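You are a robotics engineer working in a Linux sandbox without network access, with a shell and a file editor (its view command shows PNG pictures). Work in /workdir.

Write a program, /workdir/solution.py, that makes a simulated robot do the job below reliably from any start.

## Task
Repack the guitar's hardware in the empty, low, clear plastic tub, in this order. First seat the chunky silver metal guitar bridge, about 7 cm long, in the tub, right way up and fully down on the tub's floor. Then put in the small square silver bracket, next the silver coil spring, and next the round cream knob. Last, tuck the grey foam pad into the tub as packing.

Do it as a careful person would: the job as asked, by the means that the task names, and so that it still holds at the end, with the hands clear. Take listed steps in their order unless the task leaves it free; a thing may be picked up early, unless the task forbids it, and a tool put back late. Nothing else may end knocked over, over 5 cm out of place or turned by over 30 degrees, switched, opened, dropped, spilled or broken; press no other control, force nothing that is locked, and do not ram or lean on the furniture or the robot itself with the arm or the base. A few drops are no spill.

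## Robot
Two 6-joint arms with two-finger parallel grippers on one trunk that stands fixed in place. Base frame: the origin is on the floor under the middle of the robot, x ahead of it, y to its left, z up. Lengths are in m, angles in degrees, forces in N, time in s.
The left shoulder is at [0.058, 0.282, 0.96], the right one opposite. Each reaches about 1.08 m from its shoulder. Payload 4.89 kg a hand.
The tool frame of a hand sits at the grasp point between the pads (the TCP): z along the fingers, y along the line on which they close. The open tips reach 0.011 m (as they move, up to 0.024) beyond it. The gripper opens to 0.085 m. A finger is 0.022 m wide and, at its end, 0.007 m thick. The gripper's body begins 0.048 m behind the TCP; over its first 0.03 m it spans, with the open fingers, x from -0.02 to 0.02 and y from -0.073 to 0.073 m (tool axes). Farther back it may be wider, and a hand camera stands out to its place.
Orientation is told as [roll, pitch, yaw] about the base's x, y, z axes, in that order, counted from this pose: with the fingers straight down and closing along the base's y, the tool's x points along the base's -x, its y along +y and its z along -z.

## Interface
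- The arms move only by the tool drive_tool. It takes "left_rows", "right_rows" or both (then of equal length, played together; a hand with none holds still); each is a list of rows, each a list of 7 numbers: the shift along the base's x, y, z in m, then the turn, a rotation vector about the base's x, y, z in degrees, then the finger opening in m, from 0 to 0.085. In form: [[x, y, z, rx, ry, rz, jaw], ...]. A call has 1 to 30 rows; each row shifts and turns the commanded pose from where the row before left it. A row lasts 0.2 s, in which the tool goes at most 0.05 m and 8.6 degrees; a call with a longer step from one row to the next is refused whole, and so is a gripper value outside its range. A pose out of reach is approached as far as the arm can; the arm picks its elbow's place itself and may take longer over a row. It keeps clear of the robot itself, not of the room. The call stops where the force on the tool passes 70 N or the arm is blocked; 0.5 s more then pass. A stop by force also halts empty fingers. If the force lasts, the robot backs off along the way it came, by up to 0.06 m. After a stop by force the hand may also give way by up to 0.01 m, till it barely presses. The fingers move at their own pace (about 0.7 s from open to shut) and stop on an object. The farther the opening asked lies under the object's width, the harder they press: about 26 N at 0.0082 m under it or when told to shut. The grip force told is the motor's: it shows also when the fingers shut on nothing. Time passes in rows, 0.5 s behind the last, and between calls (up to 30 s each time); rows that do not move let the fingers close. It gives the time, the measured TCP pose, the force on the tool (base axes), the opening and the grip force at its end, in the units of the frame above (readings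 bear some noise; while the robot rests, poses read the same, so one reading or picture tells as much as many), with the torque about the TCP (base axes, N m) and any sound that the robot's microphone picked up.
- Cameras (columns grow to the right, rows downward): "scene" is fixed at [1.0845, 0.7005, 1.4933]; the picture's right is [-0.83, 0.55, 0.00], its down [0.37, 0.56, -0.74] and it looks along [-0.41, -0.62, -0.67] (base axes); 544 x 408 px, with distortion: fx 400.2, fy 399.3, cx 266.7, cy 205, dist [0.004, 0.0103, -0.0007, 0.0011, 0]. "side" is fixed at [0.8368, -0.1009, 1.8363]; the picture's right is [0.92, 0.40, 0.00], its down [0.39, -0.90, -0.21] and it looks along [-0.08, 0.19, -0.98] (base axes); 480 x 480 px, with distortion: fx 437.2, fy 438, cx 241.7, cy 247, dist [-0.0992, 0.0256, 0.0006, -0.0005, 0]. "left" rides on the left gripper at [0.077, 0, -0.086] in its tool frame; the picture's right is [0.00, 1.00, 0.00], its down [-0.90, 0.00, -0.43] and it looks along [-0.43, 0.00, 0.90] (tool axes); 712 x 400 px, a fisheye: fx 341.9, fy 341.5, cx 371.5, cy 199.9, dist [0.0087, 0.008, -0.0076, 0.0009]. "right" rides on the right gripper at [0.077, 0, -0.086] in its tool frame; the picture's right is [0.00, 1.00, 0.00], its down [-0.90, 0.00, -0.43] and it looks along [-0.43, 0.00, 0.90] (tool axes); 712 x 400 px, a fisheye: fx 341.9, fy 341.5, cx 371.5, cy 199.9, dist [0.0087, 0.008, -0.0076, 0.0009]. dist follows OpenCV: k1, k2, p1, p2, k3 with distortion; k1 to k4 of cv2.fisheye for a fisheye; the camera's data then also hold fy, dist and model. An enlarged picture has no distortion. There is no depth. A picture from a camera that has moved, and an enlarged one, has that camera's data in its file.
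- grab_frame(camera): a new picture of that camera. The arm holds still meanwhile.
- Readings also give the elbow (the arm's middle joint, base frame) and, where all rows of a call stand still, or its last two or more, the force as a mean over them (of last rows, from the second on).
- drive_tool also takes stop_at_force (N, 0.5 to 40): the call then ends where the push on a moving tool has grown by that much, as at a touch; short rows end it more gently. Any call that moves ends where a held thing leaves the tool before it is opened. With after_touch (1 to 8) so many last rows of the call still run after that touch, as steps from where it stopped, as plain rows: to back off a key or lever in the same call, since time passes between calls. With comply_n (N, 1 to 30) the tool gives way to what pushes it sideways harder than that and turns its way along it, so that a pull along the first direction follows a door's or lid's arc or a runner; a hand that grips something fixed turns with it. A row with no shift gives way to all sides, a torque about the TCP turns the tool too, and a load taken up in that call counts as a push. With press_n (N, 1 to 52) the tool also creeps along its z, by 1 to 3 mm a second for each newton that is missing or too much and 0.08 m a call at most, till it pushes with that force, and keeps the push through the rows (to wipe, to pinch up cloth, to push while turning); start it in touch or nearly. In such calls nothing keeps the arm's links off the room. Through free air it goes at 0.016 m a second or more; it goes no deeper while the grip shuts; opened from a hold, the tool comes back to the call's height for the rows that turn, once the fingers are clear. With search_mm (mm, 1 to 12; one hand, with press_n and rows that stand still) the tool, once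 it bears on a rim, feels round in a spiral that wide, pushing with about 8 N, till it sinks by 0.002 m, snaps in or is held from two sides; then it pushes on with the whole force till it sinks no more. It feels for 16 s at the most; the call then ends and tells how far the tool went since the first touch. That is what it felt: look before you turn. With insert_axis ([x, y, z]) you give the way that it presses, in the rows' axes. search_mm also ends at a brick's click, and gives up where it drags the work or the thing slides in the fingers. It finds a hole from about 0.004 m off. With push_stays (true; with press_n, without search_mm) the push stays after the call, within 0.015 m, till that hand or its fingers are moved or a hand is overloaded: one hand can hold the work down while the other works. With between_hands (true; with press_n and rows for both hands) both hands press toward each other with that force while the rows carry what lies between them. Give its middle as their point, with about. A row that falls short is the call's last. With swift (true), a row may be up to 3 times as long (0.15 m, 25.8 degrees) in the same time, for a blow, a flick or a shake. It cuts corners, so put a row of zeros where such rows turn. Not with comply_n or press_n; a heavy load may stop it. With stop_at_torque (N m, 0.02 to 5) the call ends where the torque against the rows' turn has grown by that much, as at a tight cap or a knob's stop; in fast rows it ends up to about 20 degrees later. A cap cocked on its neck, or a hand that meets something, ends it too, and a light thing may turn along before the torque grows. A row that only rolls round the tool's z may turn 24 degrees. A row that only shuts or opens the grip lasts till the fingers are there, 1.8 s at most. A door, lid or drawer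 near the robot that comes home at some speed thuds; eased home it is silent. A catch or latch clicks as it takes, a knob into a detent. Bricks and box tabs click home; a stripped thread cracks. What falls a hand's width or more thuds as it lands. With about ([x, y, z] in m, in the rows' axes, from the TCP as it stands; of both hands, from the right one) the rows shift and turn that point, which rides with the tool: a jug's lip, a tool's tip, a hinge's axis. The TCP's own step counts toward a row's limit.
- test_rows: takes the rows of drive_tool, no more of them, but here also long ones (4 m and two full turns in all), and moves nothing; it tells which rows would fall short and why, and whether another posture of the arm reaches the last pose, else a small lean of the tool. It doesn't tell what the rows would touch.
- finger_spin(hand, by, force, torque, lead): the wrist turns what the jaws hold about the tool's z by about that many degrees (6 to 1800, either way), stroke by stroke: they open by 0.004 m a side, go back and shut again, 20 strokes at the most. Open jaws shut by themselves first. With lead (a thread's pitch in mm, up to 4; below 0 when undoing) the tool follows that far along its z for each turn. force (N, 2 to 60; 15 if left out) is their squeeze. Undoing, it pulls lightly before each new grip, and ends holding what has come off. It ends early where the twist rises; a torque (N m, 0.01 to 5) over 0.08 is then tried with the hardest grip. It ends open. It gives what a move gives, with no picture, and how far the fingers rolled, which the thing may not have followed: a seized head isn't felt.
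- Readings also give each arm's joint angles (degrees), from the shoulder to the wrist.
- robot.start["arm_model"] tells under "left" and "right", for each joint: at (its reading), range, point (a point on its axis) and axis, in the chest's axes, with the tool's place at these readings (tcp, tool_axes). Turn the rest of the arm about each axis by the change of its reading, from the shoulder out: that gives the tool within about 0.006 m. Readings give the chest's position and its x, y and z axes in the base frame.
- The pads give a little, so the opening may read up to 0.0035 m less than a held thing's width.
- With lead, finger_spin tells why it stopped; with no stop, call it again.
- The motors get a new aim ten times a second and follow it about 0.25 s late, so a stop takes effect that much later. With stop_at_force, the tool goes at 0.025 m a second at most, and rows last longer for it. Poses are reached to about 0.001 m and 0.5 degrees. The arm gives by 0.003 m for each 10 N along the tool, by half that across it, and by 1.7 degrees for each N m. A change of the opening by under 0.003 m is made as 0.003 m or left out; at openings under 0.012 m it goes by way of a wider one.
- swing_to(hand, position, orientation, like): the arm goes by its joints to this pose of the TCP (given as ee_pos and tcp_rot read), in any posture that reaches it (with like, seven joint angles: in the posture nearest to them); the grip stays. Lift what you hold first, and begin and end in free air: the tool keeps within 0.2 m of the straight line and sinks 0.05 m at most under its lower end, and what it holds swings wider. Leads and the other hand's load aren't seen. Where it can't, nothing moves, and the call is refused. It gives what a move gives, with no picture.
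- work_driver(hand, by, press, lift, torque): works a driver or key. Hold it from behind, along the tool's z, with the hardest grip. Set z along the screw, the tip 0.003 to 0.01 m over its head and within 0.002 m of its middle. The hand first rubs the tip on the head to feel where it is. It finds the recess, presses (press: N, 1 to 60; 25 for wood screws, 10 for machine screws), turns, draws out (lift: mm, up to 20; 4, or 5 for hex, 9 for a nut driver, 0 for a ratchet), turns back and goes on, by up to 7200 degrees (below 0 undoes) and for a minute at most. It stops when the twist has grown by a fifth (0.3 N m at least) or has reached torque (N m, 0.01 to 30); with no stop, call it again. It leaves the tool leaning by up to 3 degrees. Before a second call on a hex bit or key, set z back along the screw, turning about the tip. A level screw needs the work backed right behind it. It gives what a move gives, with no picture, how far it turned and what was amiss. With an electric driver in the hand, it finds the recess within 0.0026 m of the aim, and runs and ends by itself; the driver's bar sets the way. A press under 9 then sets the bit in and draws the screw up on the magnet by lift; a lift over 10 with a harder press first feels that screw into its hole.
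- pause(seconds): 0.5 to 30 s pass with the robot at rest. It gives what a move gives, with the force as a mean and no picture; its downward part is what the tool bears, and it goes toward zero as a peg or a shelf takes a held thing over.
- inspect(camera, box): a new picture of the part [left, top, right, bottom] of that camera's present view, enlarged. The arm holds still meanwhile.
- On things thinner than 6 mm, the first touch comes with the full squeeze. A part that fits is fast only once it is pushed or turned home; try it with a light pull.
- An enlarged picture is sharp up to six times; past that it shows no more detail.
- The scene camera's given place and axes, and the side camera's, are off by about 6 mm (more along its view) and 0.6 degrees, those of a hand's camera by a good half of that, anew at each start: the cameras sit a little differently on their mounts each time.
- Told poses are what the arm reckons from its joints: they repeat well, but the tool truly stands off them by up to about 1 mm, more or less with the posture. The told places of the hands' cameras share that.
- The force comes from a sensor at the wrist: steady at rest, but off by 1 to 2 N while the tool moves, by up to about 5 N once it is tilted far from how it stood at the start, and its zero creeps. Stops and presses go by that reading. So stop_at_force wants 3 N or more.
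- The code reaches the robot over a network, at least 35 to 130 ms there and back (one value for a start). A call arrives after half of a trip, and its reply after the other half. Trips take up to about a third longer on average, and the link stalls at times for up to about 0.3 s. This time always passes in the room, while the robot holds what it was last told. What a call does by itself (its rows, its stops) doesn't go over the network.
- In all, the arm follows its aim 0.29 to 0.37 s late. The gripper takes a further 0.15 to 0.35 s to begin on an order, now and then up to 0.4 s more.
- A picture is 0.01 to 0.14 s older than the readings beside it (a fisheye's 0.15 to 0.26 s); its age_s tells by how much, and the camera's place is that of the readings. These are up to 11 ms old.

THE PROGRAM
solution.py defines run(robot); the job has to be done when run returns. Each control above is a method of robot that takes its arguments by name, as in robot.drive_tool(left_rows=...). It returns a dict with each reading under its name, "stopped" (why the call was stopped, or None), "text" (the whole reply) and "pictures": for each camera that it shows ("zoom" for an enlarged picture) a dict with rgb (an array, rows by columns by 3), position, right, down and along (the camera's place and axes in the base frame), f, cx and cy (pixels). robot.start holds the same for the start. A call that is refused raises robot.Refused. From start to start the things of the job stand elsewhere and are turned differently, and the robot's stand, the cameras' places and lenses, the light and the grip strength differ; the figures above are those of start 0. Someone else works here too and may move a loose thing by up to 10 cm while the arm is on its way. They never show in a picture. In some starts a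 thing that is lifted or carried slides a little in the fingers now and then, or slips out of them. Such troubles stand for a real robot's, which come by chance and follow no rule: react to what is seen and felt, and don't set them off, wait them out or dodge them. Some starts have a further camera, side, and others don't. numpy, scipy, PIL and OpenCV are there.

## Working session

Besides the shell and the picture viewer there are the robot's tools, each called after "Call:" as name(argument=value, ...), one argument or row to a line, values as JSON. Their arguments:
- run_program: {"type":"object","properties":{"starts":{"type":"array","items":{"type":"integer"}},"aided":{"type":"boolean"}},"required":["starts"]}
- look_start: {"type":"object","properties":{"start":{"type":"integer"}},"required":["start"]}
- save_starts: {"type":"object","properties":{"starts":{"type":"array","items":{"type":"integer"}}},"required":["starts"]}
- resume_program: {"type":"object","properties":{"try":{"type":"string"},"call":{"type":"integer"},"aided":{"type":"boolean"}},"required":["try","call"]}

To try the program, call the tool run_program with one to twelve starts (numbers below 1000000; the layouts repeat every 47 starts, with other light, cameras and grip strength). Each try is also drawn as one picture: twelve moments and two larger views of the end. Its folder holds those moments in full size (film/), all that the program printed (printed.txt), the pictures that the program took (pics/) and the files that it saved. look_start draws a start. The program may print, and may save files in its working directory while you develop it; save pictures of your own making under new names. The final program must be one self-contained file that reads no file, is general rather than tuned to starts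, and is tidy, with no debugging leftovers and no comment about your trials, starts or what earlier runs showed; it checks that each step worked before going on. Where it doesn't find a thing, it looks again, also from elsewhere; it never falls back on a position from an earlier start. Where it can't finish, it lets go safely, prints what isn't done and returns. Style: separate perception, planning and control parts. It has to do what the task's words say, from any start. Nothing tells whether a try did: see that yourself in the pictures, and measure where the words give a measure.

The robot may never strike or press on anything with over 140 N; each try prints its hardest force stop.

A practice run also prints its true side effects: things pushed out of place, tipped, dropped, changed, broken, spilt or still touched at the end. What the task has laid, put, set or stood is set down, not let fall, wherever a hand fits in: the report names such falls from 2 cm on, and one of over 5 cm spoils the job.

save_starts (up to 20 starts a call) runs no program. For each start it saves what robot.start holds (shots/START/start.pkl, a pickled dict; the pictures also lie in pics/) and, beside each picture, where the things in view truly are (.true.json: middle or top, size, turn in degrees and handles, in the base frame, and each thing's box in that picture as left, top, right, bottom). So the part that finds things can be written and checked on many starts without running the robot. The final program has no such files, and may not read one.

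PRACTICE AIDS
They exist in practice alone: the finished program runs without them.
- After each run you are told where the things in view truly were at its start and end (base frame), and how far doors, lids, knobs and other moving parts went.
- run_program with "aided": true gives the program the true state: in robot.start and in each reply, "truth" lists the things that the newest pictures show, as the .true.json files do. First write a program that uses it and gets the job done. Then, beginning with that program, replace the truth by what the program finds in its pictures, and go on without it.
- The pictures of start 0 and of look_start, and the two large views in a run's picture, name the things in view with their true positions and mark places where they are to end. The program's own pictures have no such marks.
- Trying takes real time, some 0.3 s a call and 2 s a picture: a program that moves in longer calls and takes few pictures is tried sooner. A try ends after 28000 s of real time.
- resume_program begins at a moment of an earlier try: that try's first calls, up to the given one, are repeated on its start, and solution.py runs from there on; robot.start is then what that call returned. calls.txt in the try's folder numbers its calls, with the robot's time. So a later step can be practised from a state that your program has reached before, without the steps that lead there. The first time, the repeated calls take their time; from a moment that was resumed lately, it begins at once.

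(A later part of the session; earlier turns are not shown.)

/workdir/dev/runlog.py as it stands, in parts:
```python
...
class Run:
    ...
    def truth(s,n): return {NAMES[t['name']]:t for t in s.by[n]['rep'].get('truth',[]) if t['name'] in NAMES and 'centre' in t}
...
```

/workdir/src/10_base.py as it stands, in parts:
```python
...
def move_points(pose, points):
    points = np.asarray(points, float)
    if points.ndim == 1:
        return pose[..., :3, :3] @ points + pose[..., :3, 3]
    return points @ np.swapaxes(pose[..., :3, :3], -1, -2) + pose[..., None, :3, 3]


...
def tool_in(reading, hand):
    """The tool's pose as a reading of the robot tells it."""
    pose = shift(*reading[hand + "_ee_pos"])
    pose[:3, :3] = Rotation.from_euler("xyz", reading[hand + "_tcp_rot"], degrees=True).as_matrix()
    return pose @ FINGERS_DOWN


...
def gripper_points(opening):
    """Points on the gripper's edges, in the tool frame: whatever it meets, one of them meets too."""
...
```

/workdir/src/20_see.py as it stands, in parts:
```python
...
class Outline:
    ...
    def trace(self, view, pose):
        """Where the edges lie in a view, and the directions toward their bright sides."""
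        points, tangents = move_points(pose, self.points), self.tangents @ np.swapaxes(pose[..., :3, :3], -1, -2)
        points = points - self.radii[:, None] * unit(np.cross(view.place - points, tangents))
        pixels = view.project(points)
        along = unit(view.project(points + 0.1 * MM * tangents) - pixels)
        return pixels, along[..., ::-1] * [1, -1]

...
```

```bash
cd /workdir; sed -n '/^pack(bridge)/,$p' runs/019_start115/trace.txt | grep -vE "^      #[0-9]* t[0-9]* ([lr] |inspect|grab)" | cut -c1-160 | head -90
```

```text
pack(bridge)
take(Pick(left bridge[839.9 -73.8 800. ] y176 t0.0 s0.98 [err [ 1.9  0.2 -0.2] yaw 0.4 @6] w34 lean10 c1))
  look_closely -> (bridge[837.9 -73.5 800. ] y176 t0.0 s0.97 [err [-0.1  0.5 -0.2] yaw 0.3 @9], .)
  lower -> -0.0001
  close_on -> True
bridge: the bridge slipped out
account_for(left)
examine(left, bridge[838.  -74.3 854.1] y176 t0.1 s0.97 [err [-2.  -0.3 53.9] yaw -3.1 @17])
  look_closely -> (bridge[840.4 -73.2 800. ] y179 t0.0 s0.97 [err [ 0.4  0.8 -0.2] yaw 0.1 @18], .)
pack(bridge)
take(Pick(left bridge[840.4 -73.2 800. ] y179 t0.0 s0.97 [err [ 0.4  0.8 -0.2] yaw 0.1 @18] w34 lean10 c1))
  look_closely -> (bridge[840.5 -73.2 800. ] y179 t0.0 s0.97 [err [ 0.5  0.8 -0.2] yaw 0.1 @20], .)
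  lower -> -0.0005
  close_on -> True
bridge: the bridge slipped out
account_for(left)
examine(left, bridge[840.1 -72.8 856.4] y179 t0.1 s0.97 [err [ 5.1 15.2 56.2] yaw -27.9 @27])
  look_closely -> (bridge[835. -87. 800.] y-153 t0.0 s0.97 [err [-0.   1.  -0.2] yaw -0.1 @28], .)
pack(bridge)
take(Pick(left bridge[835. -87. 800.] y-153 t0.0 s0.97 [err [-0.   1.  -0.2] yaw -0.1 @28] w34 lean15 c2))
  look_closely -> (bridge[834.8 -86.7 800. ] y-153 t0.0 s0.97 [err [-0.2  1.3 -0.2] yaw 0.0 @30], .)
  lower -> -0.0008
  close_on -> True
bridge: the bridge slipped out
account_for(left)
examine(left, bridge[834.4 -86.8 853.7] y-153 t0.1 s0.97 [err [-0.6  0.2 53.5] yaw 2.7 @37])
  look_closely -> (bridge[834.9 -85.6 800. ] y-156 t0.0 s0.97 [err [-0.1  1.4 -0.2] yaw 0.2 @38], .)
pack(bridge)
take(Pick(left bridge[834.9 -85.6 800. ] y-156 t0.0 s0.97 [err [-0.1  1.4 -0.2] yaw 0.2 @38] w34 lean15 c2))
  look_closely -> (bridge[834.9 -85.6 800. ] y-156 t0.0 s0.97 [err [-0.1  1.4 -0.2] yaw 0.2 @40], .)
  lower -> -0.0006
  close_on -> True
put_in(left, Drop(at [852.  47. 803.] y111 fall0 c2))
  look_closely -> (tub[849.5  47.3 800. ] y-69 t0.0 s0.85 [err [-0.5  0.3  0. ] yaw -0.3 @46], .)
set_down(left, Drop(at [850.  47. 803.] y111 fall0 c2), 0.0050)
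  lower -> 0.0004
  close_on -> False
  let_go -> True
account_for(left)
examine(left, bridge[849.5  47.3 803. ] y111 t0.0 s0.97 [err [ 0.5  0.3 -1.2] yaw -0.3 @53])
  look_closely -> (tub[849.5  47.4 800. ] y-69 t0.0 s0.89 [err [-0.5  0.4  0. ] yaw -0.2 @54], .)
  bridge_in_tub -> bridge[849.2  47.5 804.4] y111 t0.4 s0.97 [err [0.1 0.5 0.2] yaw -0.4 @54]
note_packed(bridge[849.2  47.5 804.4] y111 t0.4 s0.97 [err [0.1 0.5 0.2] yaw -0.4 @54], 0.0030)
pack(bracket)
take(Pick(right bracket[ 841.9 -171.8  800. ] y39 t0.0 s0.97 [err [ 1.9  0.2 -0.1] yaw 0.1 @54] w21 lean10 c2))
  look_closely -> (bracket[ 840.6 -171.9  800. ] y39 t0.0 s0.94 [err [ 0.6  0.1 -0.1] yaw 0.2 @57], .)
  lower -> -0.0001
  close_on -> True
put_in(right, Drop(at [852.  59. 816.] y21 fall0 c4))
  look_closely -> (tub[849.3  46.7 800. ] y-69 t0.0 s0.92 [err [-0.7 -0.3  0. ] yaw 0.2 @65], .)
set_down(right, Drop(at [852.  59. 816.] y21 fall0 c4), 0.0050)
  lower -> 0.0002
  close_on -> False
  let_go -> True
account_for(right)
examine(right, bracket[852.   58.7 816.5] y21 t0.0 s0.94 [err [-1.  -0.3  0.4] yaw 0.0 @70])
  look_closely -> (tub[849.3  46.6 800. ] y-69 t0.0 s0.94 [err [-0.7 -0.4  0. ] yaw 0.2 @71], .)
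  look_closely -> (None, None)
note_packed(bracket[852.   58.7 816.5] y21 t0.0 s0.94 [err [-1.  -0.3  0.4] yaw 0.0 @74], 0.0165)
pack(spring)
take(Pick(right spring[1003.5   -1.6  800. ] y-75 t0.0 s0.88 [err [1.5 0.4 0. ] yaw 1.2 @74] w40 lean40 c10))
  look_closely -> (spring[1003.8   -2.   800. ] y-75 t0.0 s0.90 [err [ 1.8 -0.   0. ] yaw 1.0 @76], .)
  lower -> -0.0001
  close_on -> True
put_in(right, Drop(at [869.  54. 803.] y-69 fall14 c9))
  look_closely -> (tub[848.6  45.9 800. ] y-69 t0.0 s0.82 [err [-1.4 -1.1  0. ] yaw 0.2 @83], .)
set_down(right, Drop(at [868.  54. 803.] y-69 fall14 c9), 0.0050)
  lower -> 0.0005
  close_on -> False
  let_go -> True
account_for(right)
examine(right, spring[867.9  53.5 803. ] y-69 t0.0 s0.90 [err [  0.9   0.5 -16. ] yaw 0.0 @88])
  look_closely -> (tub[848.8  46.  800. ] y-69 t0.0 s0.85 [err [-1.2 -1.   0. ] yaw 0.1 @89], .)
  look_closely -> (spring[895.7  57.8 800. ] y-73 t0.0 s0.77 [err [ 28.7   4.8 -19. ] yaw -3.8 @90], .)
pack(spring)
make_room(spring[895.7  57.8 800. ] y-73 t0.0 s0.77 [err [ 28.7   4.8 -19. ] yaw -3.8 @90])
shove_tub(spring[895.7  57.8 800. ] y-73 t0.0 s0.77 [err [ 28.7   4.8 -19. ] yaw -3.8 @90])
  look_closely -> (tub[849.5  47.4 800. ] y-69 t0.0 s0.93 [err [-0.5  0.4  0. ] yaw -0.4 @93], .)
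  lower -> -0.0001
  look_closely -> (tub[823.  38. 800.] y-69 t0.0 s0.95 [err [0. 1. 0.] yaw -0.4 @101], .)
pack(spring)
take(Pick(left spring[895.7  57.8 800. ] y-73 t0.0 s0.77 [err [ 54.7  14.8 -19. ] yaw -3.8 @101] w40 lean5 c4))
  look_closely -> (None, None)
spring: the spring is not where it was
pack(spring)
search(spring)
examine(left, spring[895.7  57.8 800. ] y-73 t0.0 s0.00 [err [ 54.7  14.8 -19. ] yaw -3.8 @106])
  look_closely -> (tub[823.3  38.  800. ] y-69 t0.0 s0.92 [err [0.3 1.  0. ] yaw -0.4 @107], .)
  look_closely -> (None, None)
  _search -> None
```

```bash
cd /workdir; sed -n '/^pack(bracket)/,/^pack(spring)/p' runs/019_start121/trace.txt | grep -vE "^      #[0-9]* t[0-9]* (inspect|grab|[lr] 3r d\[0 0 0\] j85)" | cut -c1-150 | head -120
```

```text
pack(bracket)
take(Pick(right bracket[774.3   4.7 800. ] y-4 t0.0 s0.98 [err [ 1.3 -0.3 -0.1] yaw 0.2 @37] w21 lean5 c1))
      #38 t111 r 12r d[-124   12  -15] j85 -> [773.5   4.9 877.5] w85.2 g0.0 f[0.3, -0.2, -0.1]  
  look_closely -> (bracket[773.2   4.9 800. ] y-4 t0.0 s0.95 [err [ 0.2 -0.1 -0.1] yaw 0.1 @39], .)
      #40 t113 r 3r d[0 0 0] j35 -> [773.5   4.9 877.4] w35.3 g0.1 f[-0.1, 0.2, -0.1]  
      #41 t117 r 17r d[ -1   0 -56] j35 F4 -> [773.    4.9 823.9] w35.3 g0.1 f[-0.4, -0.2, 3.5]  
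  lower -> -0.0002
      #42 t118 r 4r d[0 0 2] j35 -> [772.9   4.9 823.9] w35.3 g0.0 f[0.5, 0.3, 0.3]  
      #43 t120 r 3r d[0 0 0] j9 -> [773.    5.3 825.6] w20.9 g43.9 f[-0.3, 0.5, 2.9]  
  close_on -> True
      #44 t122 r 8r d[ 0  0 56] j9 -> [772.4   5.1 879.9] w20.9 g43.8 f[0.3, 0.1, -0.2]  
put_in(right, Drop(at [882. -27. 816.] y36 fall0 c2))
      #45 t123 r 12r d[110 -32   2] j9 -> [772.3   4.8 881.1] w8.4 g0.1 f[0.0, 0.0, 0.0] stopped in row 1 (right hand): the held thing left the tool; 
      #46 t124 r 2r d[0 0 0] j9 -> [772.4   4.8 881.1] w8.4 g0.0 f[0.0, 0.2, -0.6]  
bracket: the bracket slipped out
      #47 t126 r 4r d[ 0  0 10] j9 -> [772.2   4.8 891.2] w8.4 g0.0 f[0.1, 0.3, -0.2]  
account_for(right)
examine(right, bracket[772.9   4.8 855.3] y-4 t0.0 s0.95 [err [ -8.1 -45.2  55.2] yaw 24.1 @48])
  look_closely -> (bracket[781.8  50.5 800. ] y-28 t0.0 s0.96 [err [ 0.8  0.5 -0.1] yaw -0.5 @51], .)
pack(bracket)
take(Pick(right bracket[781.8  50.5 800. ] y-28 t0.0 s0.96 [err [ 0.8  0.5 -0.1] yaw -0.5 @51] w21 lean5 c1))
      #52 t132 r 9r d[  9  46 -13] j85 -> [781.8  50.8 878.1] w85.2 g0.1 f[0.0, 0.0, 0.0]  
  look_closely -> (bracket[781.6  50.2 800. ] y-29 t0.0 s0.95 [err [ 0.6  0.2 -0.1] yaw -0.5 @53], .)
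      #54 t134 r 3r d[0 0 0] j35 -> [781.8  50.8 878.2] w34.8 g0.1 f[0.2, -0.2, 0.1]  
      #55 t138 r 17r d[ -1   0 -57] j35 F4 -> [780.8  51.1 823.8] w34.8 g0.1 f[0.0, 0.3, 1.0] stopped in row 17 (right hand): the force on the tool ch
  lower -> -0.0003
      #56 t140 r 4r d[0 0 2] j35 -> [780.7  51.1 824.7] w34.8 g0.1 f[0.0, 0.1, 0.0]  
      #57 t142 r 3r d[0 0 0] j9 -> [780.7  51.4 828.2] w7.9 g0.1 f[0.1, -0.3, 1.5] stopped in row 3 (right hand): the held thing left the tool; the co
  close_on -> False
      #58 t144 r 3r d[0 0 0] j35 -> [780.6  51.3 827.3] w34.8 g0.1 f[-0.1, 0.1, 0.1]  
bracket: the fingers missed the bracket
      #59 t146 r 9r d[ 0  0 63] j35 -> [780.6  51.5 890.6] w34.8 g0.0 f[0.5, 0.2, -0.5]  
account_for(right)
examine(right, bracket[781.6  50.2 800. ] y-29 t0.0 s0.95 [err [-5.4 -9.8 -0.1] yaw -1.5 @60])
  look_closely -> (bracket[787.3  59.4 800. ] y-27 t0.0 s0.95 [err [ 0.3 -0.6 -0.1] yaw -0.4 @61], .)
pack(bracket)
take(Pick(right bracket[787.3  59.4 800. ] y-27 t0.0 s0.95 [err [ 0.3 -0.6 -0.1] yaw -0.4 @61] w24 lean5 c2))
      #62 t154 r 19r d[  6   8 -13] j85 -> [787.4  58.8 878.2] w85.2 g0.1 f[-0.1, 0.4, 0.4]  
  look_closely -> (bracket[786.3  60.4 800. ] y-27 t0.0 s0.97 [err [-0.7  0.4 -0.1] yaw -0.4 @63], .)
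      #64 t156 r 3r d[0 0 0] j38 -> [787.4  58.8 878.1] w37.9 g0.2 f[-0.7, 0.4, 0.4]  
      #65 t157 r 4r d[-1  1  0] j38 -> [786.6  59.7 878.2] w37.9 g0.1 f[0.3, -0.1, 0.5]  
      #66 t161 r 17r d[ -1   0 -57] j38 F4 -> [785.6  59.7 823.5] w37.9 g0.1 f[0.4, 0.4, 2.9]  
  lower -> -0.0003
      #67 t163 r 4r d[0 0 2] j38 -> [785.6  59.7 823.6] w37.9 g0.1 f[0.1, 0.3, 0.7]  
      #68 t165 r 3r d[0 0 0] j12 -> [786.   59.7 828.3] w12.0 g0.0 f[0.1, -0.2, 1.4] stopped in row 3 (right hand): the held thing left the tool; the 
  close_on -> False
      #69 t167 r 3r d[0 0 0] j38 -> [786.4  59.8 827.5] w37.9 g0.1 f[-0.3, 0.0, 0.5]  
bracket: the fingers missed the bracket
      #70 t169 r 9r d[ 0  0 62] j38 -> [786.1  59.9 889.8] w37.9 g0.1 f[0.0, 0.0, -0.6]  
account_for(right)
examine(right, bracket[786.3  60.4 800. ] y-27 t0.0 s0.97 [err [-10.7   5.4  -0.1] yaw 3.6 @71])
  look_closely -> (bracket[795.9  56.2 800. ] y-32 t0.0 s0.97 [err [-1.1  1.2 -0.1] yaw -0.7 @72], .)
pack(bracket)
take(Pick(right bracket[795.9  56.2 800. ] y-32 t0.0 s0.97 [err [-1.1  1.2 -0.1] yaw -0.7 @72] w21 lean5 c1))
      #73 t177 r 19r d[  9  -3 -12] j85 -> [795.5  57.  878.7] w85.2 g0.1 f[0.0, 0.3, 0.2]  
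  look_closely -> (bracket[796.8  55.2 800. ] y-32 t0.0 s0.95 [err [-0.2  0.2 -0.1] yaw -0.5 @74], .)
      #75 t179 r 3r d[0 0 0] j35 -> [795.5  57.  878.7] w35.3 g0.1 f[-0.5, 0.3, 0.1]  
      #76 t181 r 4r d[ 1 -2  0] j35 -> [797.1  55.4 878.9] w35.3 g0.0 f[-0.4, 0.4, 0.3]  
      #77 t185 r 17r d[ -1   0 -57] j35 F4 -> [796.2  55.8 823.7] w35.3 g0.1 f[0.4, 0.4, 0.7] stopped in row 16 (right hand): the force on the tool ch
  lower -> -0.0004
      #78 t186 r 4r d[0 0 2] j35 -> [796.   55.7 824.8] w35.3 g0.1 f[0.1, 0.4, -0.1]  
      #79 t188 r 3r d[0 0 0] j9 -> [796.1  55.4 830.4] w8.4 g6.2 f[-0.4, -2.3, 8.7]  
  close_on -> False
      #80 t191 r 3r d[0 0 0] j35 -> [795.8  55.9 831.9] w35.3 g0.1 f[0.5, 0.1, -0.2]  
bracket: the fingers missed the bracket
      #81 t193 r 8r d[ 0  0 58] j35 -> [795.4  55.4 883.6] w35.3 g0.0 f[0.5, 0.5, -0.3]  
bracket: the right hand fell short of its aim (None)
      #82 t194 r 4r d[0 0 7] j35 -> [795.4  55.2 890.5] w35.3 g0.1 f[0.4, 0.3, -0.3]  
account_for(right)
examine(right, bracket[796.8  55.2 800. ] y-32 t0.0 s0.95 [err [-4.2 -5.8 -0.1] yaw -0.5 @83])
  look_closely -> (bracket[801.1  60.8 800. ] y-31 t0.0 s0.95 [err [ 0.1 -0.2 -0.1] yaw -0.1 @84], .)
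pack(bracket)
take(Pick(right bracket[801.1  60.8 800. ] y-31 t0.0 s0.95 [err [ 0.1 -0.2 -0.1] yaw -0.1 @84] w24 lean5 c2))
      #85 t202 r 19r d[  6   5 -12] j85 -> [801.4  61.5 877.7] w85.2 g0.1 f[0.0, 0.2, 0.2]  
  look_closely -> (bracket[800.2  62.2 800. ] y-31 t0.0 s0.96 [err [-0.8  1.2 -0.1] yaw -0.1 @86], .)
      #87 t204 r 3r d[0 0 0] j38 -> [801.4  61.5 877.7] w37.9 g0.1 f[-0.2, 0.3, 0.1]  
      #88 t206 r 4r d[-1  0  0] j38 -> [800.   61.5 877.5] w37.9 g0.0 f[0.3, 0.4, 0.3]  
      #89 t210 r 17r d[  0   0 -56] j38 F4 -> [799.9  61.5 823.5] w37.9 g0.0 f[0.0, 0.0, 1.4] stopped in row 17 (right hand): the force on the tool ch
  lower -> -0.0003
      #90 t212 r 4r d[0 0 2] j38 -> [799.8  61.3 825. ] w37.9 g0.0 f[0.1, 0.2, 0.7]  
      #91 t214 r 3r d[0 0 0] j12 -> [799.8  61.5 825.9] w24.0 g43.6 f[0.2, -0.1, 2.4]  
  close_on -> True
      #92 t215 r 8r d[ 0  0 56] j12 -> [799.7  61.1 880.1] w12.0 g0.0 f[-0.1, 0.1, -0.1] stopped in row 7 (right hand): the held thing left the tool; 
      #93 t216 r 2r d[0 0 0] j12 -> [799.9  61.2 880.1] w12.0 g0.1 f[0.1, 0.1, 0.4]  
bracket: the bracket slipped out
      #94 t218 r 4r d[ 0  0 11] j12 -> [799.8  61.4 891.5] w12.0 g0.0 f[0.1, -0.1, -0.3]  
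account_for(right)
examine(right, bracket[800.2  61.6 854.5] y-31 t0.1 s0.96 [err [-26.8 -36.4  54.3] yaw -39.4 @95])
  look_closely -> (bracket[826.5  99.1 800. ] y8 t0.0 s0.91 [err [-0.5  1.1 -0.1] yaw -0.3 @96], .)
pack(bracket)
take(Pick(right bracket[826.5  99.1 800. ] y8 t0.0 s0.91 [err [-0.5  1.1 -0.1] yaw -0.3 @96] w21 lean10 c2))
      #97 t224 r 13r d[ 27  38 -12] j85 -> [826.7  99.1 879.4] w84.7 g0.0 f[-0.2, -0.2, -0.2]  
  look_closely -> (bracket[826.9  98.6 800. ] y8 t0.0 s0.95 [err [-0.1  0.6 -0.1] yaw -0.3 @98], .)
      #99 t227 r 3r d[0 0 0] j35 -> [826.8  99.1 879.5] w35.3 g0.0 f[0.3, 0.2, -0.3]  
      #100 t231 r 17r d[  1   0 -57] j35 F4 -> [827.8  99.  824.4] w35.5 g0.1 f[-0.5, 0.2, 3.3]  
  lower -> -0.0004
      #101 t232 r 4r d[0 0 2] j35 -> [827.8  99.  824.4] w35.5 g0.3 f[0.5, 0.4, 2.7]  
      #102 t234 r 3r d[0 0 0] j9 -> [827.6  98.9 825.7] w20.9 g44.2 f[0.3, 0.0, 4.3]  
  close_on -> True
      #103 t237 r 8r d[ 0  0 57] j9 -> [827.8  99.1 881. ] w20.9 g43.7 f[-0.5, 0.1, -0.8]  
put_in(right, Drop(at [882. -27. 816.] y36 fall0 c2))
      #104 t240 r 11r d[  55 -125    1] j9 -> [882.8 -26.6 882.6] w20.9 g44.6 f[-0.1, 0.4, -0.4]  
  look_closely -> (tub[900.8  -6.1 800. ] y35 t0.0 s0.80 [err [-1.2 -0.1  0. ] yaw 0.2 @105], .)
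set_down(right, Drop(at [882. -27. 816.] y36 fall0 c2), 0.0050)
      #106 t243 r 14r d[  0   0 -42] j9 F4 -> [882.8 -26.4 844.3] w20.9 g43.7 f[0.4, -0.1, 1.0] stopped in row 14 (right hand): the force on the tool 
      #107 t244 r 2r d[0 0 0] j9 -> [882.7 -26.4 844.3] w20.9 g43.6 f[0.0, -0.2, 0.5]  
  lower -> 0.0014
      #108 t246 r 3r d[0 0 0] j26 -> [882.7 -26.4 844.3] w25.7 g0.1 f[0.0, 0.1, 0.2]  
      #109 t248 r 7r d[ 0  0 47] j26 -> [882.6 -26.5 890.9] w25.7 g0.1 f[-0.2, 0.1, -0.2]  
      #110 t250 r 3r d[0 0 0] j9 -> [882.6 -26.5 890.9] w9.6 g0.1 f[-0.2, 0.0, -0.2]  
  close_on -> False
  let_go -> True
account_for(right)
examine(right, bracket[882.1 -26.7 816.5] y36 t0.0 s0.95 [err [0.1 0.3 0.4] yaw -0.5 @111])
  look_closely -> (tub[901.   -5.9 800. ] y35 t0.0 s0.92 [err [-1.   0.1  0. ] yaw 0.2 @112], .)
  look_closely -> (None, None)
note_packed(bracket[882.1 -26.7 816.5] y36 t0.0 s0.95 [err [0.1 0.3 0.4] yaw -0.5 @115], 0.0165)
pack(spring)
```

```bash
cd /workdir/dev; python3 - <<'E'
from runlog import *
R=Run('019_start121')
for n in (39,48,53,60,63,71,74,83,86,95,98): print(n,R.truth(n).get('bracket'))
for n in (43,57,68,79,91,102): r=R.by[n]['rep']; print(n,r['right_tcp_rot'],r['right_torque'],r['stopped'])
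print(R.by[57]['rep']['text'][:700])
E
python3 runlog.py 019_start121 39 53 63 74 86 98; ls ../runs/019_start121/film
```

```text
39 {'name': 'jack bracket', 'centre': [0.773, 0.005, 0.802], 'size': [0.024, 0.021, 0.004], 'yaw': 176.0, 'tilt': 0, 'foot_top_z': [0.8, 0.803]}
48 {'name': 'jack bracket', 'centre': [0.781, 0.05, 0.802], 'size': [0.024, 0.021, 0.004], 'yaw': 152.0, 'tilt': 0, 'foot_top_z': [0.8, 0.803]}
53 {'name': 'jack bracket', 'centre': [0.781, 0.05, 0.802], 'size': [0.024, 0.021, 0.004], 'yaw': 152.0, 'tilt': 0, 'foot_top_z': [0.8, 0.803]}
60 {'name': 'jack bracket', 'centre': [0.787, 0.06, 0.802], 'size': [0.024, 0.021, 0.004], 'yaw': 153.0, 'tilt': 0, 'foot_top_z': [0.8, 0.803]}
63 {'name': 'jack bracket', 'centre': [0.787, 0.06, 0.802], 'size': [0.024, 0.021, 0.004], 'yaw': 153.0, 'tilt': 0, 'foot_top_z': [0.8, 0.803]}
71 {'name': 'jack bracket', 'centre': [0.797, 0.055, 0.802], 'size': [0.024, 0.021, 0.004], 'yaw': 149.0, 'tilt': 0, 'foot_top_z': [0.8, 0.803]}
74 {'name': 'jack bracket', 'centre': [0.797, 0.055, 0.802], 'size': [0.024, 0.021, 0.004], 'yaw': 149.0, 'tilt': 0, 'foot_top_z': [0.8, 0.803]}
83 {'name': 'jack bracket', 'centre': [0.801, 0.061, 0.802], 'size': [0.024, 0.021, 0.004], 'yaw': 149.0, 'tilt': 0, 'foot_top_z': [0.8, 0.803]}
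86 {'name': 'jack bracket', 'centre': [0.801, 0.061, 0.802], 'size': [0.024, 0.021, 0.004], 'yaw': 149.0, 'tilt': 0, 'foot_top_z': [0.8, 0.803]}
95 {'name': 'jack bracket', 'centre': [0.827, 0.098, 0.802], 'size': [0.024, 0.021, 0.004], 'yaw': -172.0, 'tilt': 0, 'foot_top_z': [0.8, 0.803]}
98 {'name': 'jack bracket', 'centre': [0.827, 0.098, 0.802], 'size': [0.024, 0.021, 0.004], 'yaw': -172.0, 'tilt': 0, 'foot_top_z': [0.8, 0.803]}
43 [0.1, -5.0, -3.9] [0.0, 0.02, 0.0] None
57 [-0.1, -4.8, -28.4] [-0.02, 0.0, -0.01] stopped in row 3 (right hand): the held thing left the tool; the commanded pose is now the measured one
68 [-0.4, -4.9, 62.4] [0.01, -0.02, -0.01] stopped in row 3 (right hand): the held thing left the tool; the commanded pose is now the measured one
79 [0.5, -5.1, -31.8] [0.08, 0.05, 0.01] None
91 [0.0, -5.1, 58.6] [0.04, -0.01, 0.0] None
102 [-0.1, -10.0, 7.7] [-0.07, 0.02, -0.01] None
time: 141.9
left_ee_pos: [0.4994, 0.4198, 1.0199]
left_tcp_rot: [-0.3, -0.1, -0.1]
left_contact_force: [-0.3, 0.5, 0.2]
left_mean force: [0.22, 0.31, -0.63]
left_torque: [-0.07, -0.05, 0.0]
left_grip_width: 0.0852
left_finger_force: 0.0
left_joint angles: [-17.9, -7.4, 0.0, 115.2, 107.7, 89.7, -18.0]
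left_elbow: [0.0101, 0.3962, 1.381]
right_ee_pos: [0.7807, 0.0514, 0.8282]
right_tcp_rot: [-0.1, -4.8, -28.4]
right_contact_force: [0.1, -0.3, 1.5]
right_mean force: [-0.67, -0.02, 3.5]
right_torque: [-0.02, 0.0, -0.01]
right_grip_width: 0.0079
right_finger_force: 0.1
right_joint angles: [25.3, 59.4, 0.0, 47.2, 109.3, 93.9, 53.7]
right_elbow: [0.388, -0.257, 1.1761]
right joints allow a turn abo
00_0s.png
01_26s.png
02_55s.png
03_80s.png
04_99s.png
05_132s.png
06_157s.png
07_197s.png
08_237s.png
09_282s.png
10_351s.png
11_402s.png
```

View /workdir/view/a.png

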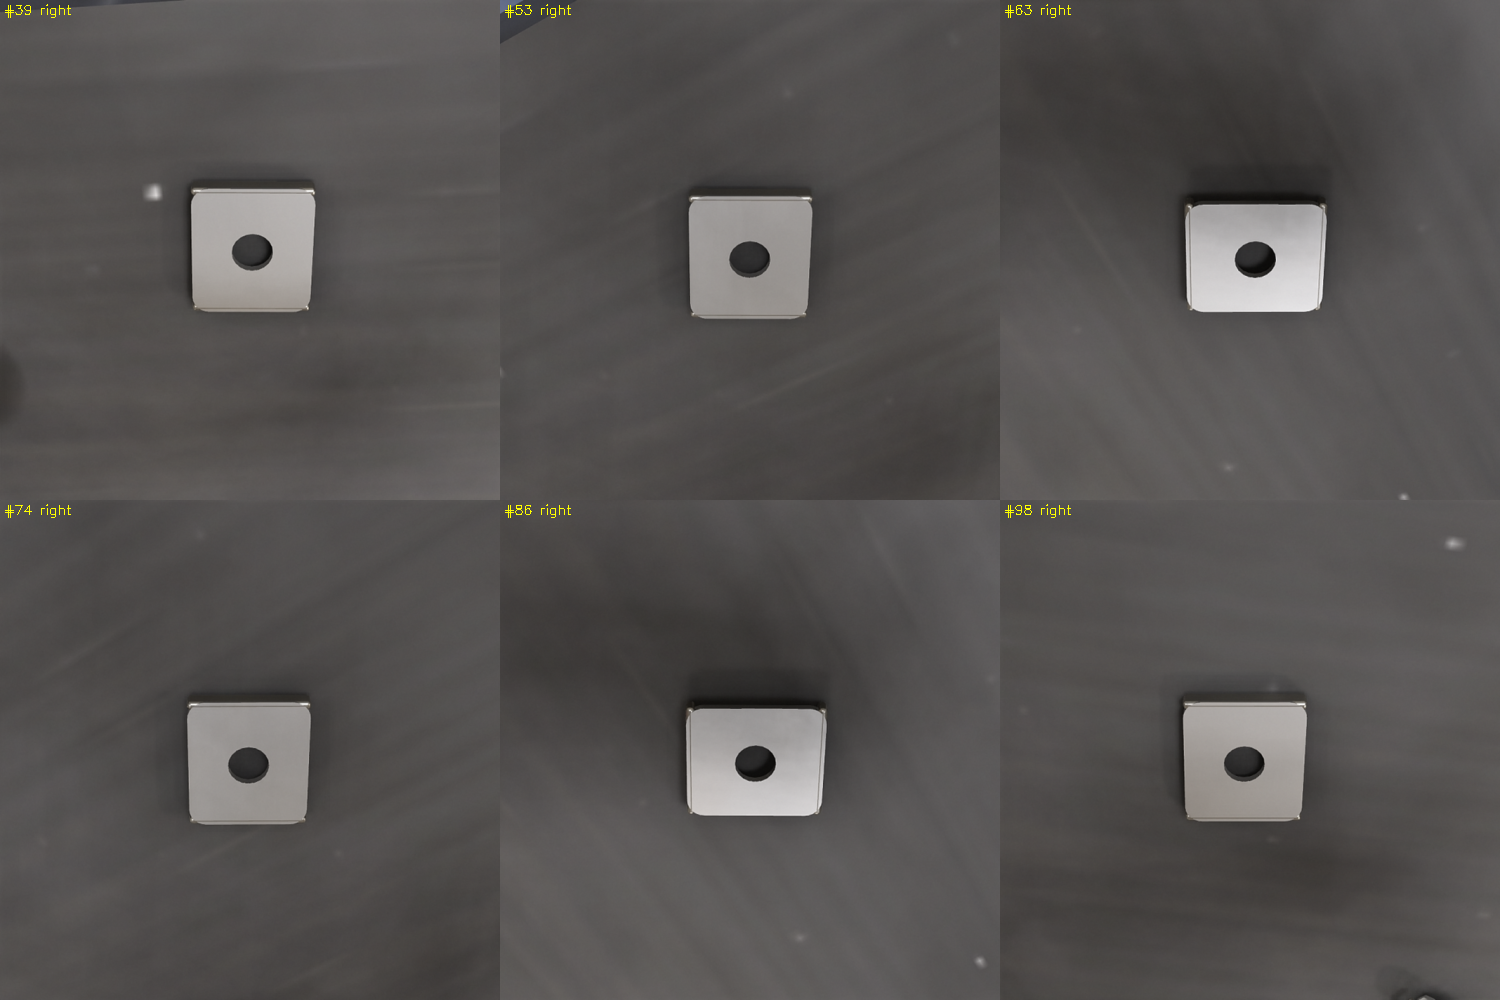

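```bash
cd /workdir/dev; cat > grips.py <<'E'
from runlog import *
import re
name=sys.argv[2] if len(sys.argv)>2 else 'bracket'; rows=[]
for d in sorted(glob.glob('/workdir/runs/*/trace.txt')):
    r=d.split('/')[-2]
    if r[:3]<sys.argv[1] or r[:3] in('015','016'): continue
    R=None;cur=None;n=0
    for l in open(d):
        m=re.match(r'\s+#(\d+) ',l)
        if m: n=int(m[1])
        m=re.match(r'take\(Pick\((\w+) (\w+).* w(\d+) lean(\d+)',l)
        if m: cur=m if m[2]==name else None
        if cur and 'close_on ->' in l:
            R=R or Run(r); h=cur[1]; a,b,c=(R.by[k]['rep'] for k in (n-2,n-1,n))
            tip=lambda x:(move_points(tool_in(x,h),gripper_points(x[h+'_grip_width']))[:,2].min()-0.8)*1e3
            rows.append((r,h[0],int(cur[3]),int(cur[4]),'True' in l,bool(a['stopped']),tip(a),a[h+'_contact_force'][2],tip(b),b[h+'_contact_force'][2],(c[h+'_ee_pos'][2]-b[h+'_ee_pos'][2])*1e3,tip(c),c[h+'_contact_force'][2],c[h+'_finger_force'])); cur=None
A=np.array([x[2:] for x in rows],float)
print(len(A),'fails',(A[:,2]==0).sum())
for lean in sorted(set(A[:,1])):
    s=A[(A[:,1]==lean)&(A[:,2]==1)]
    if len(s): print(f'lean {lean:.0f} ok {len(s)} stopped {s[:,3].mean():.1f} tip_touch {s[:,4].mean():.1f}±{s[:,4].std():.1f} tip_pre {s[:,6].mean():.1f}±{s[:,6].std():.1f} f {s[:,7].mean():.1f} rise {s[:,8].mean():.1f} max {s[:,8].max():.1f} tip_after {s[:,9].mean():.1f} max {s[:,9].max():.1f} f {s[:,10].mean():.1f} g {s[:,11].min():.0f}-{s[:,11].max():.0f}')
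for x in rows:
    if not x[4]: print(x[:6],np.round(x[6:],1))
E
python3 grips.py 010; python3 grips.py 010 spring
```

```text
78 fails 6
lean 0 ok 24 stopped 0.7 tip_touch -0.4±0.4 tip_pre 0.6±0.7 f 0.4 rise 0.2 max 1.3 tip_after -0.2 max 0.8 f 0.9 g 22-43
lean 5 ok 13 stopped 0.5 tip_touch -0.1±0.4 tip_pre 0.6±0.7 f 0.4 rise 1.0 max 2.0 tip_after 0.4 max 1.4 f 2.1 g 24-44
lean 10 ok 9 stopped 0.8 tip_touch -0.4±0.5 tip_pre 0.5±0.7 f 0.4 rise 0.3 max 1.3 tip_after -0.2 max 0.9 f 0.8 g 20-44
lean 15 ok 6 stopped 0.7 tip_touch -0.3±0.4 tip_pre 0.7±0.7 f 0.5 rise 0.4 max 1.3 tip_after 0.1 max 1.2 f 0.8 g 26-39
lean 20 ok 8 stopped 0.5 tip_touch -0.2±0.6 tip_pre 0.4±0.8 f 0.7 rise 0.5 max 1.2 tip_after -0.1 max 1.6 f 1.5 g 25-45
lean 25 ok 5 stopped 0.2 tip_touch -0.3±0.4 tip_pre -0.1±0.7 f 2.5 rise 0.9 max 1.2 tip_after -0.1 max 0.3 f 3.1 g 24-44
lean 30 ok 4 stopped 0.8 tip_touch 0.1±0.8 tip_pre 1.0±1.3 f 0.6 rise 0.3 max 1.2 tip_after 0.3 max 0.9 f 1.1 g 27-39
lean 40 ok 3 stopped 0.3 tip_touch -0.4±0.3 tip_pre 0.0±0.8 f 1.7 rise 0.6 max 1.1 tip_after -0.2 max 0.4 f 2.9 g 29-40
('012_start63', 'l', 21, 5, False, True) [0.4 1.  1.4 0.3 0.2 0.4 0.5 0.1]
('013_start70', 'r', 21, 5, False, False) [-0.4  3.5 -0.3  1.   1.2 -0.2  3.1  0.8]
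('013_start70', 'r', 21, 5, False, False) [-0.3  3.3 -0.2  0.7  4.5  3.1  1.2  0. ]
('019_start121', 'r', 21, 5, False, True) [-0.4  1.   0.5  0.   3.5  2.9  1.5  0.1]
('019_start121', 'r', 24, 5, False, False) [-0.4  2.9 -0.3  0.7  4.7  2.9  1.4  0. ]
('019_start121', 'r', 21, 5, False, True) [-0.4  0.7  0.7 -0.1  5.6  4.9  8.7  6.2]
65 fails 0
lean 0 ok 9 stopped 0.4 tip_touch -0.3±0.3 tip_pre 1.2±1.0 f 0.1 rise 0.9 max 2.3 tip_after -0.2 max 0.4 f 1.8 g 22-40
lean 5 ok 4 stopped 0.5 tip_touch -0.1±0.3 tip_pre 1.3±1.2 f 0.6 rise 0.3 max 0.9 tip_after 0.3 max 0.8 f 1.6 g 22-29
lean 10 ok 11 stopped 0.5 tip_touch -0.2±0.5 tip_pre 1.4±1.1 f 0.2 rise 0.7 max 2.2 tip_after -0.0 max 0.9 f 1.4 g 25-44
lean 15 ok 11 stopped 0.5 tip_touch -0.2±0.9 tip_pre 1.8±1.4 f -0.1 rise 0.5 max 2.3 tip_after 0.0 max 1.6 f 0.6 g 22-43
lean 20 ok 9 stopped 0.6 tip_touch -0.1±0.6 tip_pre 0.8±1.1 f -0.1 rise 0.7 max 1.5 tip_after 0.1 max 1.7 f 1.3 g 24-45
lean 25 ok 8 stopped 0.6 tip_touch -0.1±0.5 tip_pre 1.0±1.3 f 0.4 rise 0.5 max 1.4 tip_after 0.1 max 1.2 f 0.6 g 26-43
lean 30 ok 1 stopped 1.0 tip_touch -0.5±0.0 tip_pre -0.5±0.0 f 1.2 rise 0.7 max 0.7 tip_after 0.0 max 0.0 f 1.5 g 38-38
lean 35 ok 4 stopped 0.0 tip_touch -0.6±0.4 tip_pre -0.6±0.4 f 2.3 rise 0.6 max 1.9 tip_after -0.6 max -0.0 f 3.0 g 20-38
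lean 40 ok 6 stopped 0.5 tip_touch -0.1±0.3 tip_pre 0.2±0.8 f 0.6 rise 0.7 max 1.9 tip_after 0.2 max 0.7 f 1.1 g 23-40
lean 45 ok 2 stopped 0.0 tip_touch -0.1±0.1 tip_pre -0.1±0.1 f 1.2 rise 1.5 max 1.6 tip_after -0.1 max -0.0 f 4.0 g 20-27
```

```bash
cd /workdir; python3 - <<'E'
import glob,re,collections
C=collections.defaultdict(lambda:[0,0])
for d in sorted(glob.glob('runs/*/trace.txt')):
    r=d.split('/')[-2]
    if r[:3]<'010': continue
    cur=None;inj=False
    for l in open(d):
        m=re.match(r'take\(Pick\((\w+) (\w+).* w(\d+) lean(\d+)',l)
        if m: cur=(m[2],int(m[3]),int(m[4])); inj=False; got=False
        if cur and 'close_on -> True' in l and not got: got=True; C[cur][0]+=1
        if l.startswith('INJECT'): inj=True
        if 'slipped out' in l and not inj: C[cur][1]+=1; print(r,cur,end='; ')
print()
for name in ('bridge','bracket'):
    for w in sorted({k[1] for k in C if k[0]==name}):
        print(name,w,' '.join(f'{k[2]}:{v[1]}/{v[0]}' for k,v in sorted(C.items()) if k[:2]==(name,w)))
E
```

```text
011_start1 ('pad', 60, 40); 011_start27 ('bridge', 72, 15); 011_start27 ('bridge', 34, 35); 011_start5 ('bridge', 34, 0); 011_start9 ('bridge', 34, 5); 011_start9 ('bridge', 34, 5); 012_start51 ('bracket', 21, 0); 012_start53 ('bracket', 21, 25); 012_start53 ('bracket', 21, 25); 012_start63 ('bracket', 21, 5); 012_start63 ('bracket', 21, 5); 013_start70 ('bracket', 21, 5); 013_start70 ('bracket', 21, 5); 013_start71 ('bridge', 72, 5); 013_start72 ('bridge', 2, 30); 013_start72 ('bracket', 24, 40); 013_start78 ('bridge', 72, 25); 015_start69 ('bridge', 72, 25); 015_start69 ('bridge', 34, 20); 016_start69 ('bracket', 21, 30); 017_start80 ('bridge', 72, 15); 017_start80 ('bracket', 24, 0); 017_start81 ('bridge', 2, 40); 017_start86 ('bridge', 72,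 15); 017_start86 ('bracket', 24, 5); 019_start115 ('bridge', 34, 10); 019_start115 ('bridge', 34, 10); 019_start115 ('bridge', 34, 15); 019_start121 ('bracket', 21, 5); 019_start121 ('bracket', 24, 5); 019_start122 ('bridge', 34, 5); 019_start122 ('bracket', 21, 0); 
bridge 2 15:0/1 30:1/1 35:0/1 40:1/5
bridge 34 0:1/26 5:3/11 10:2/10 15:1/11 20:1/11 25:0/8 30:0/3 35:1/2 40:0/1
bridge 72 0:0/4 5:1/3 15:3/5 20:0/4 25:2/3 45:0/1 65:0/1
bracket 21 0:2/21 5:5/9 10:0/9 15:0/4 20:0/8 25:2/5 30:1/4 40:0/2
bracket 24 0:1/3 5:2/4 15:0/2 30:0/1 40:1/1
```

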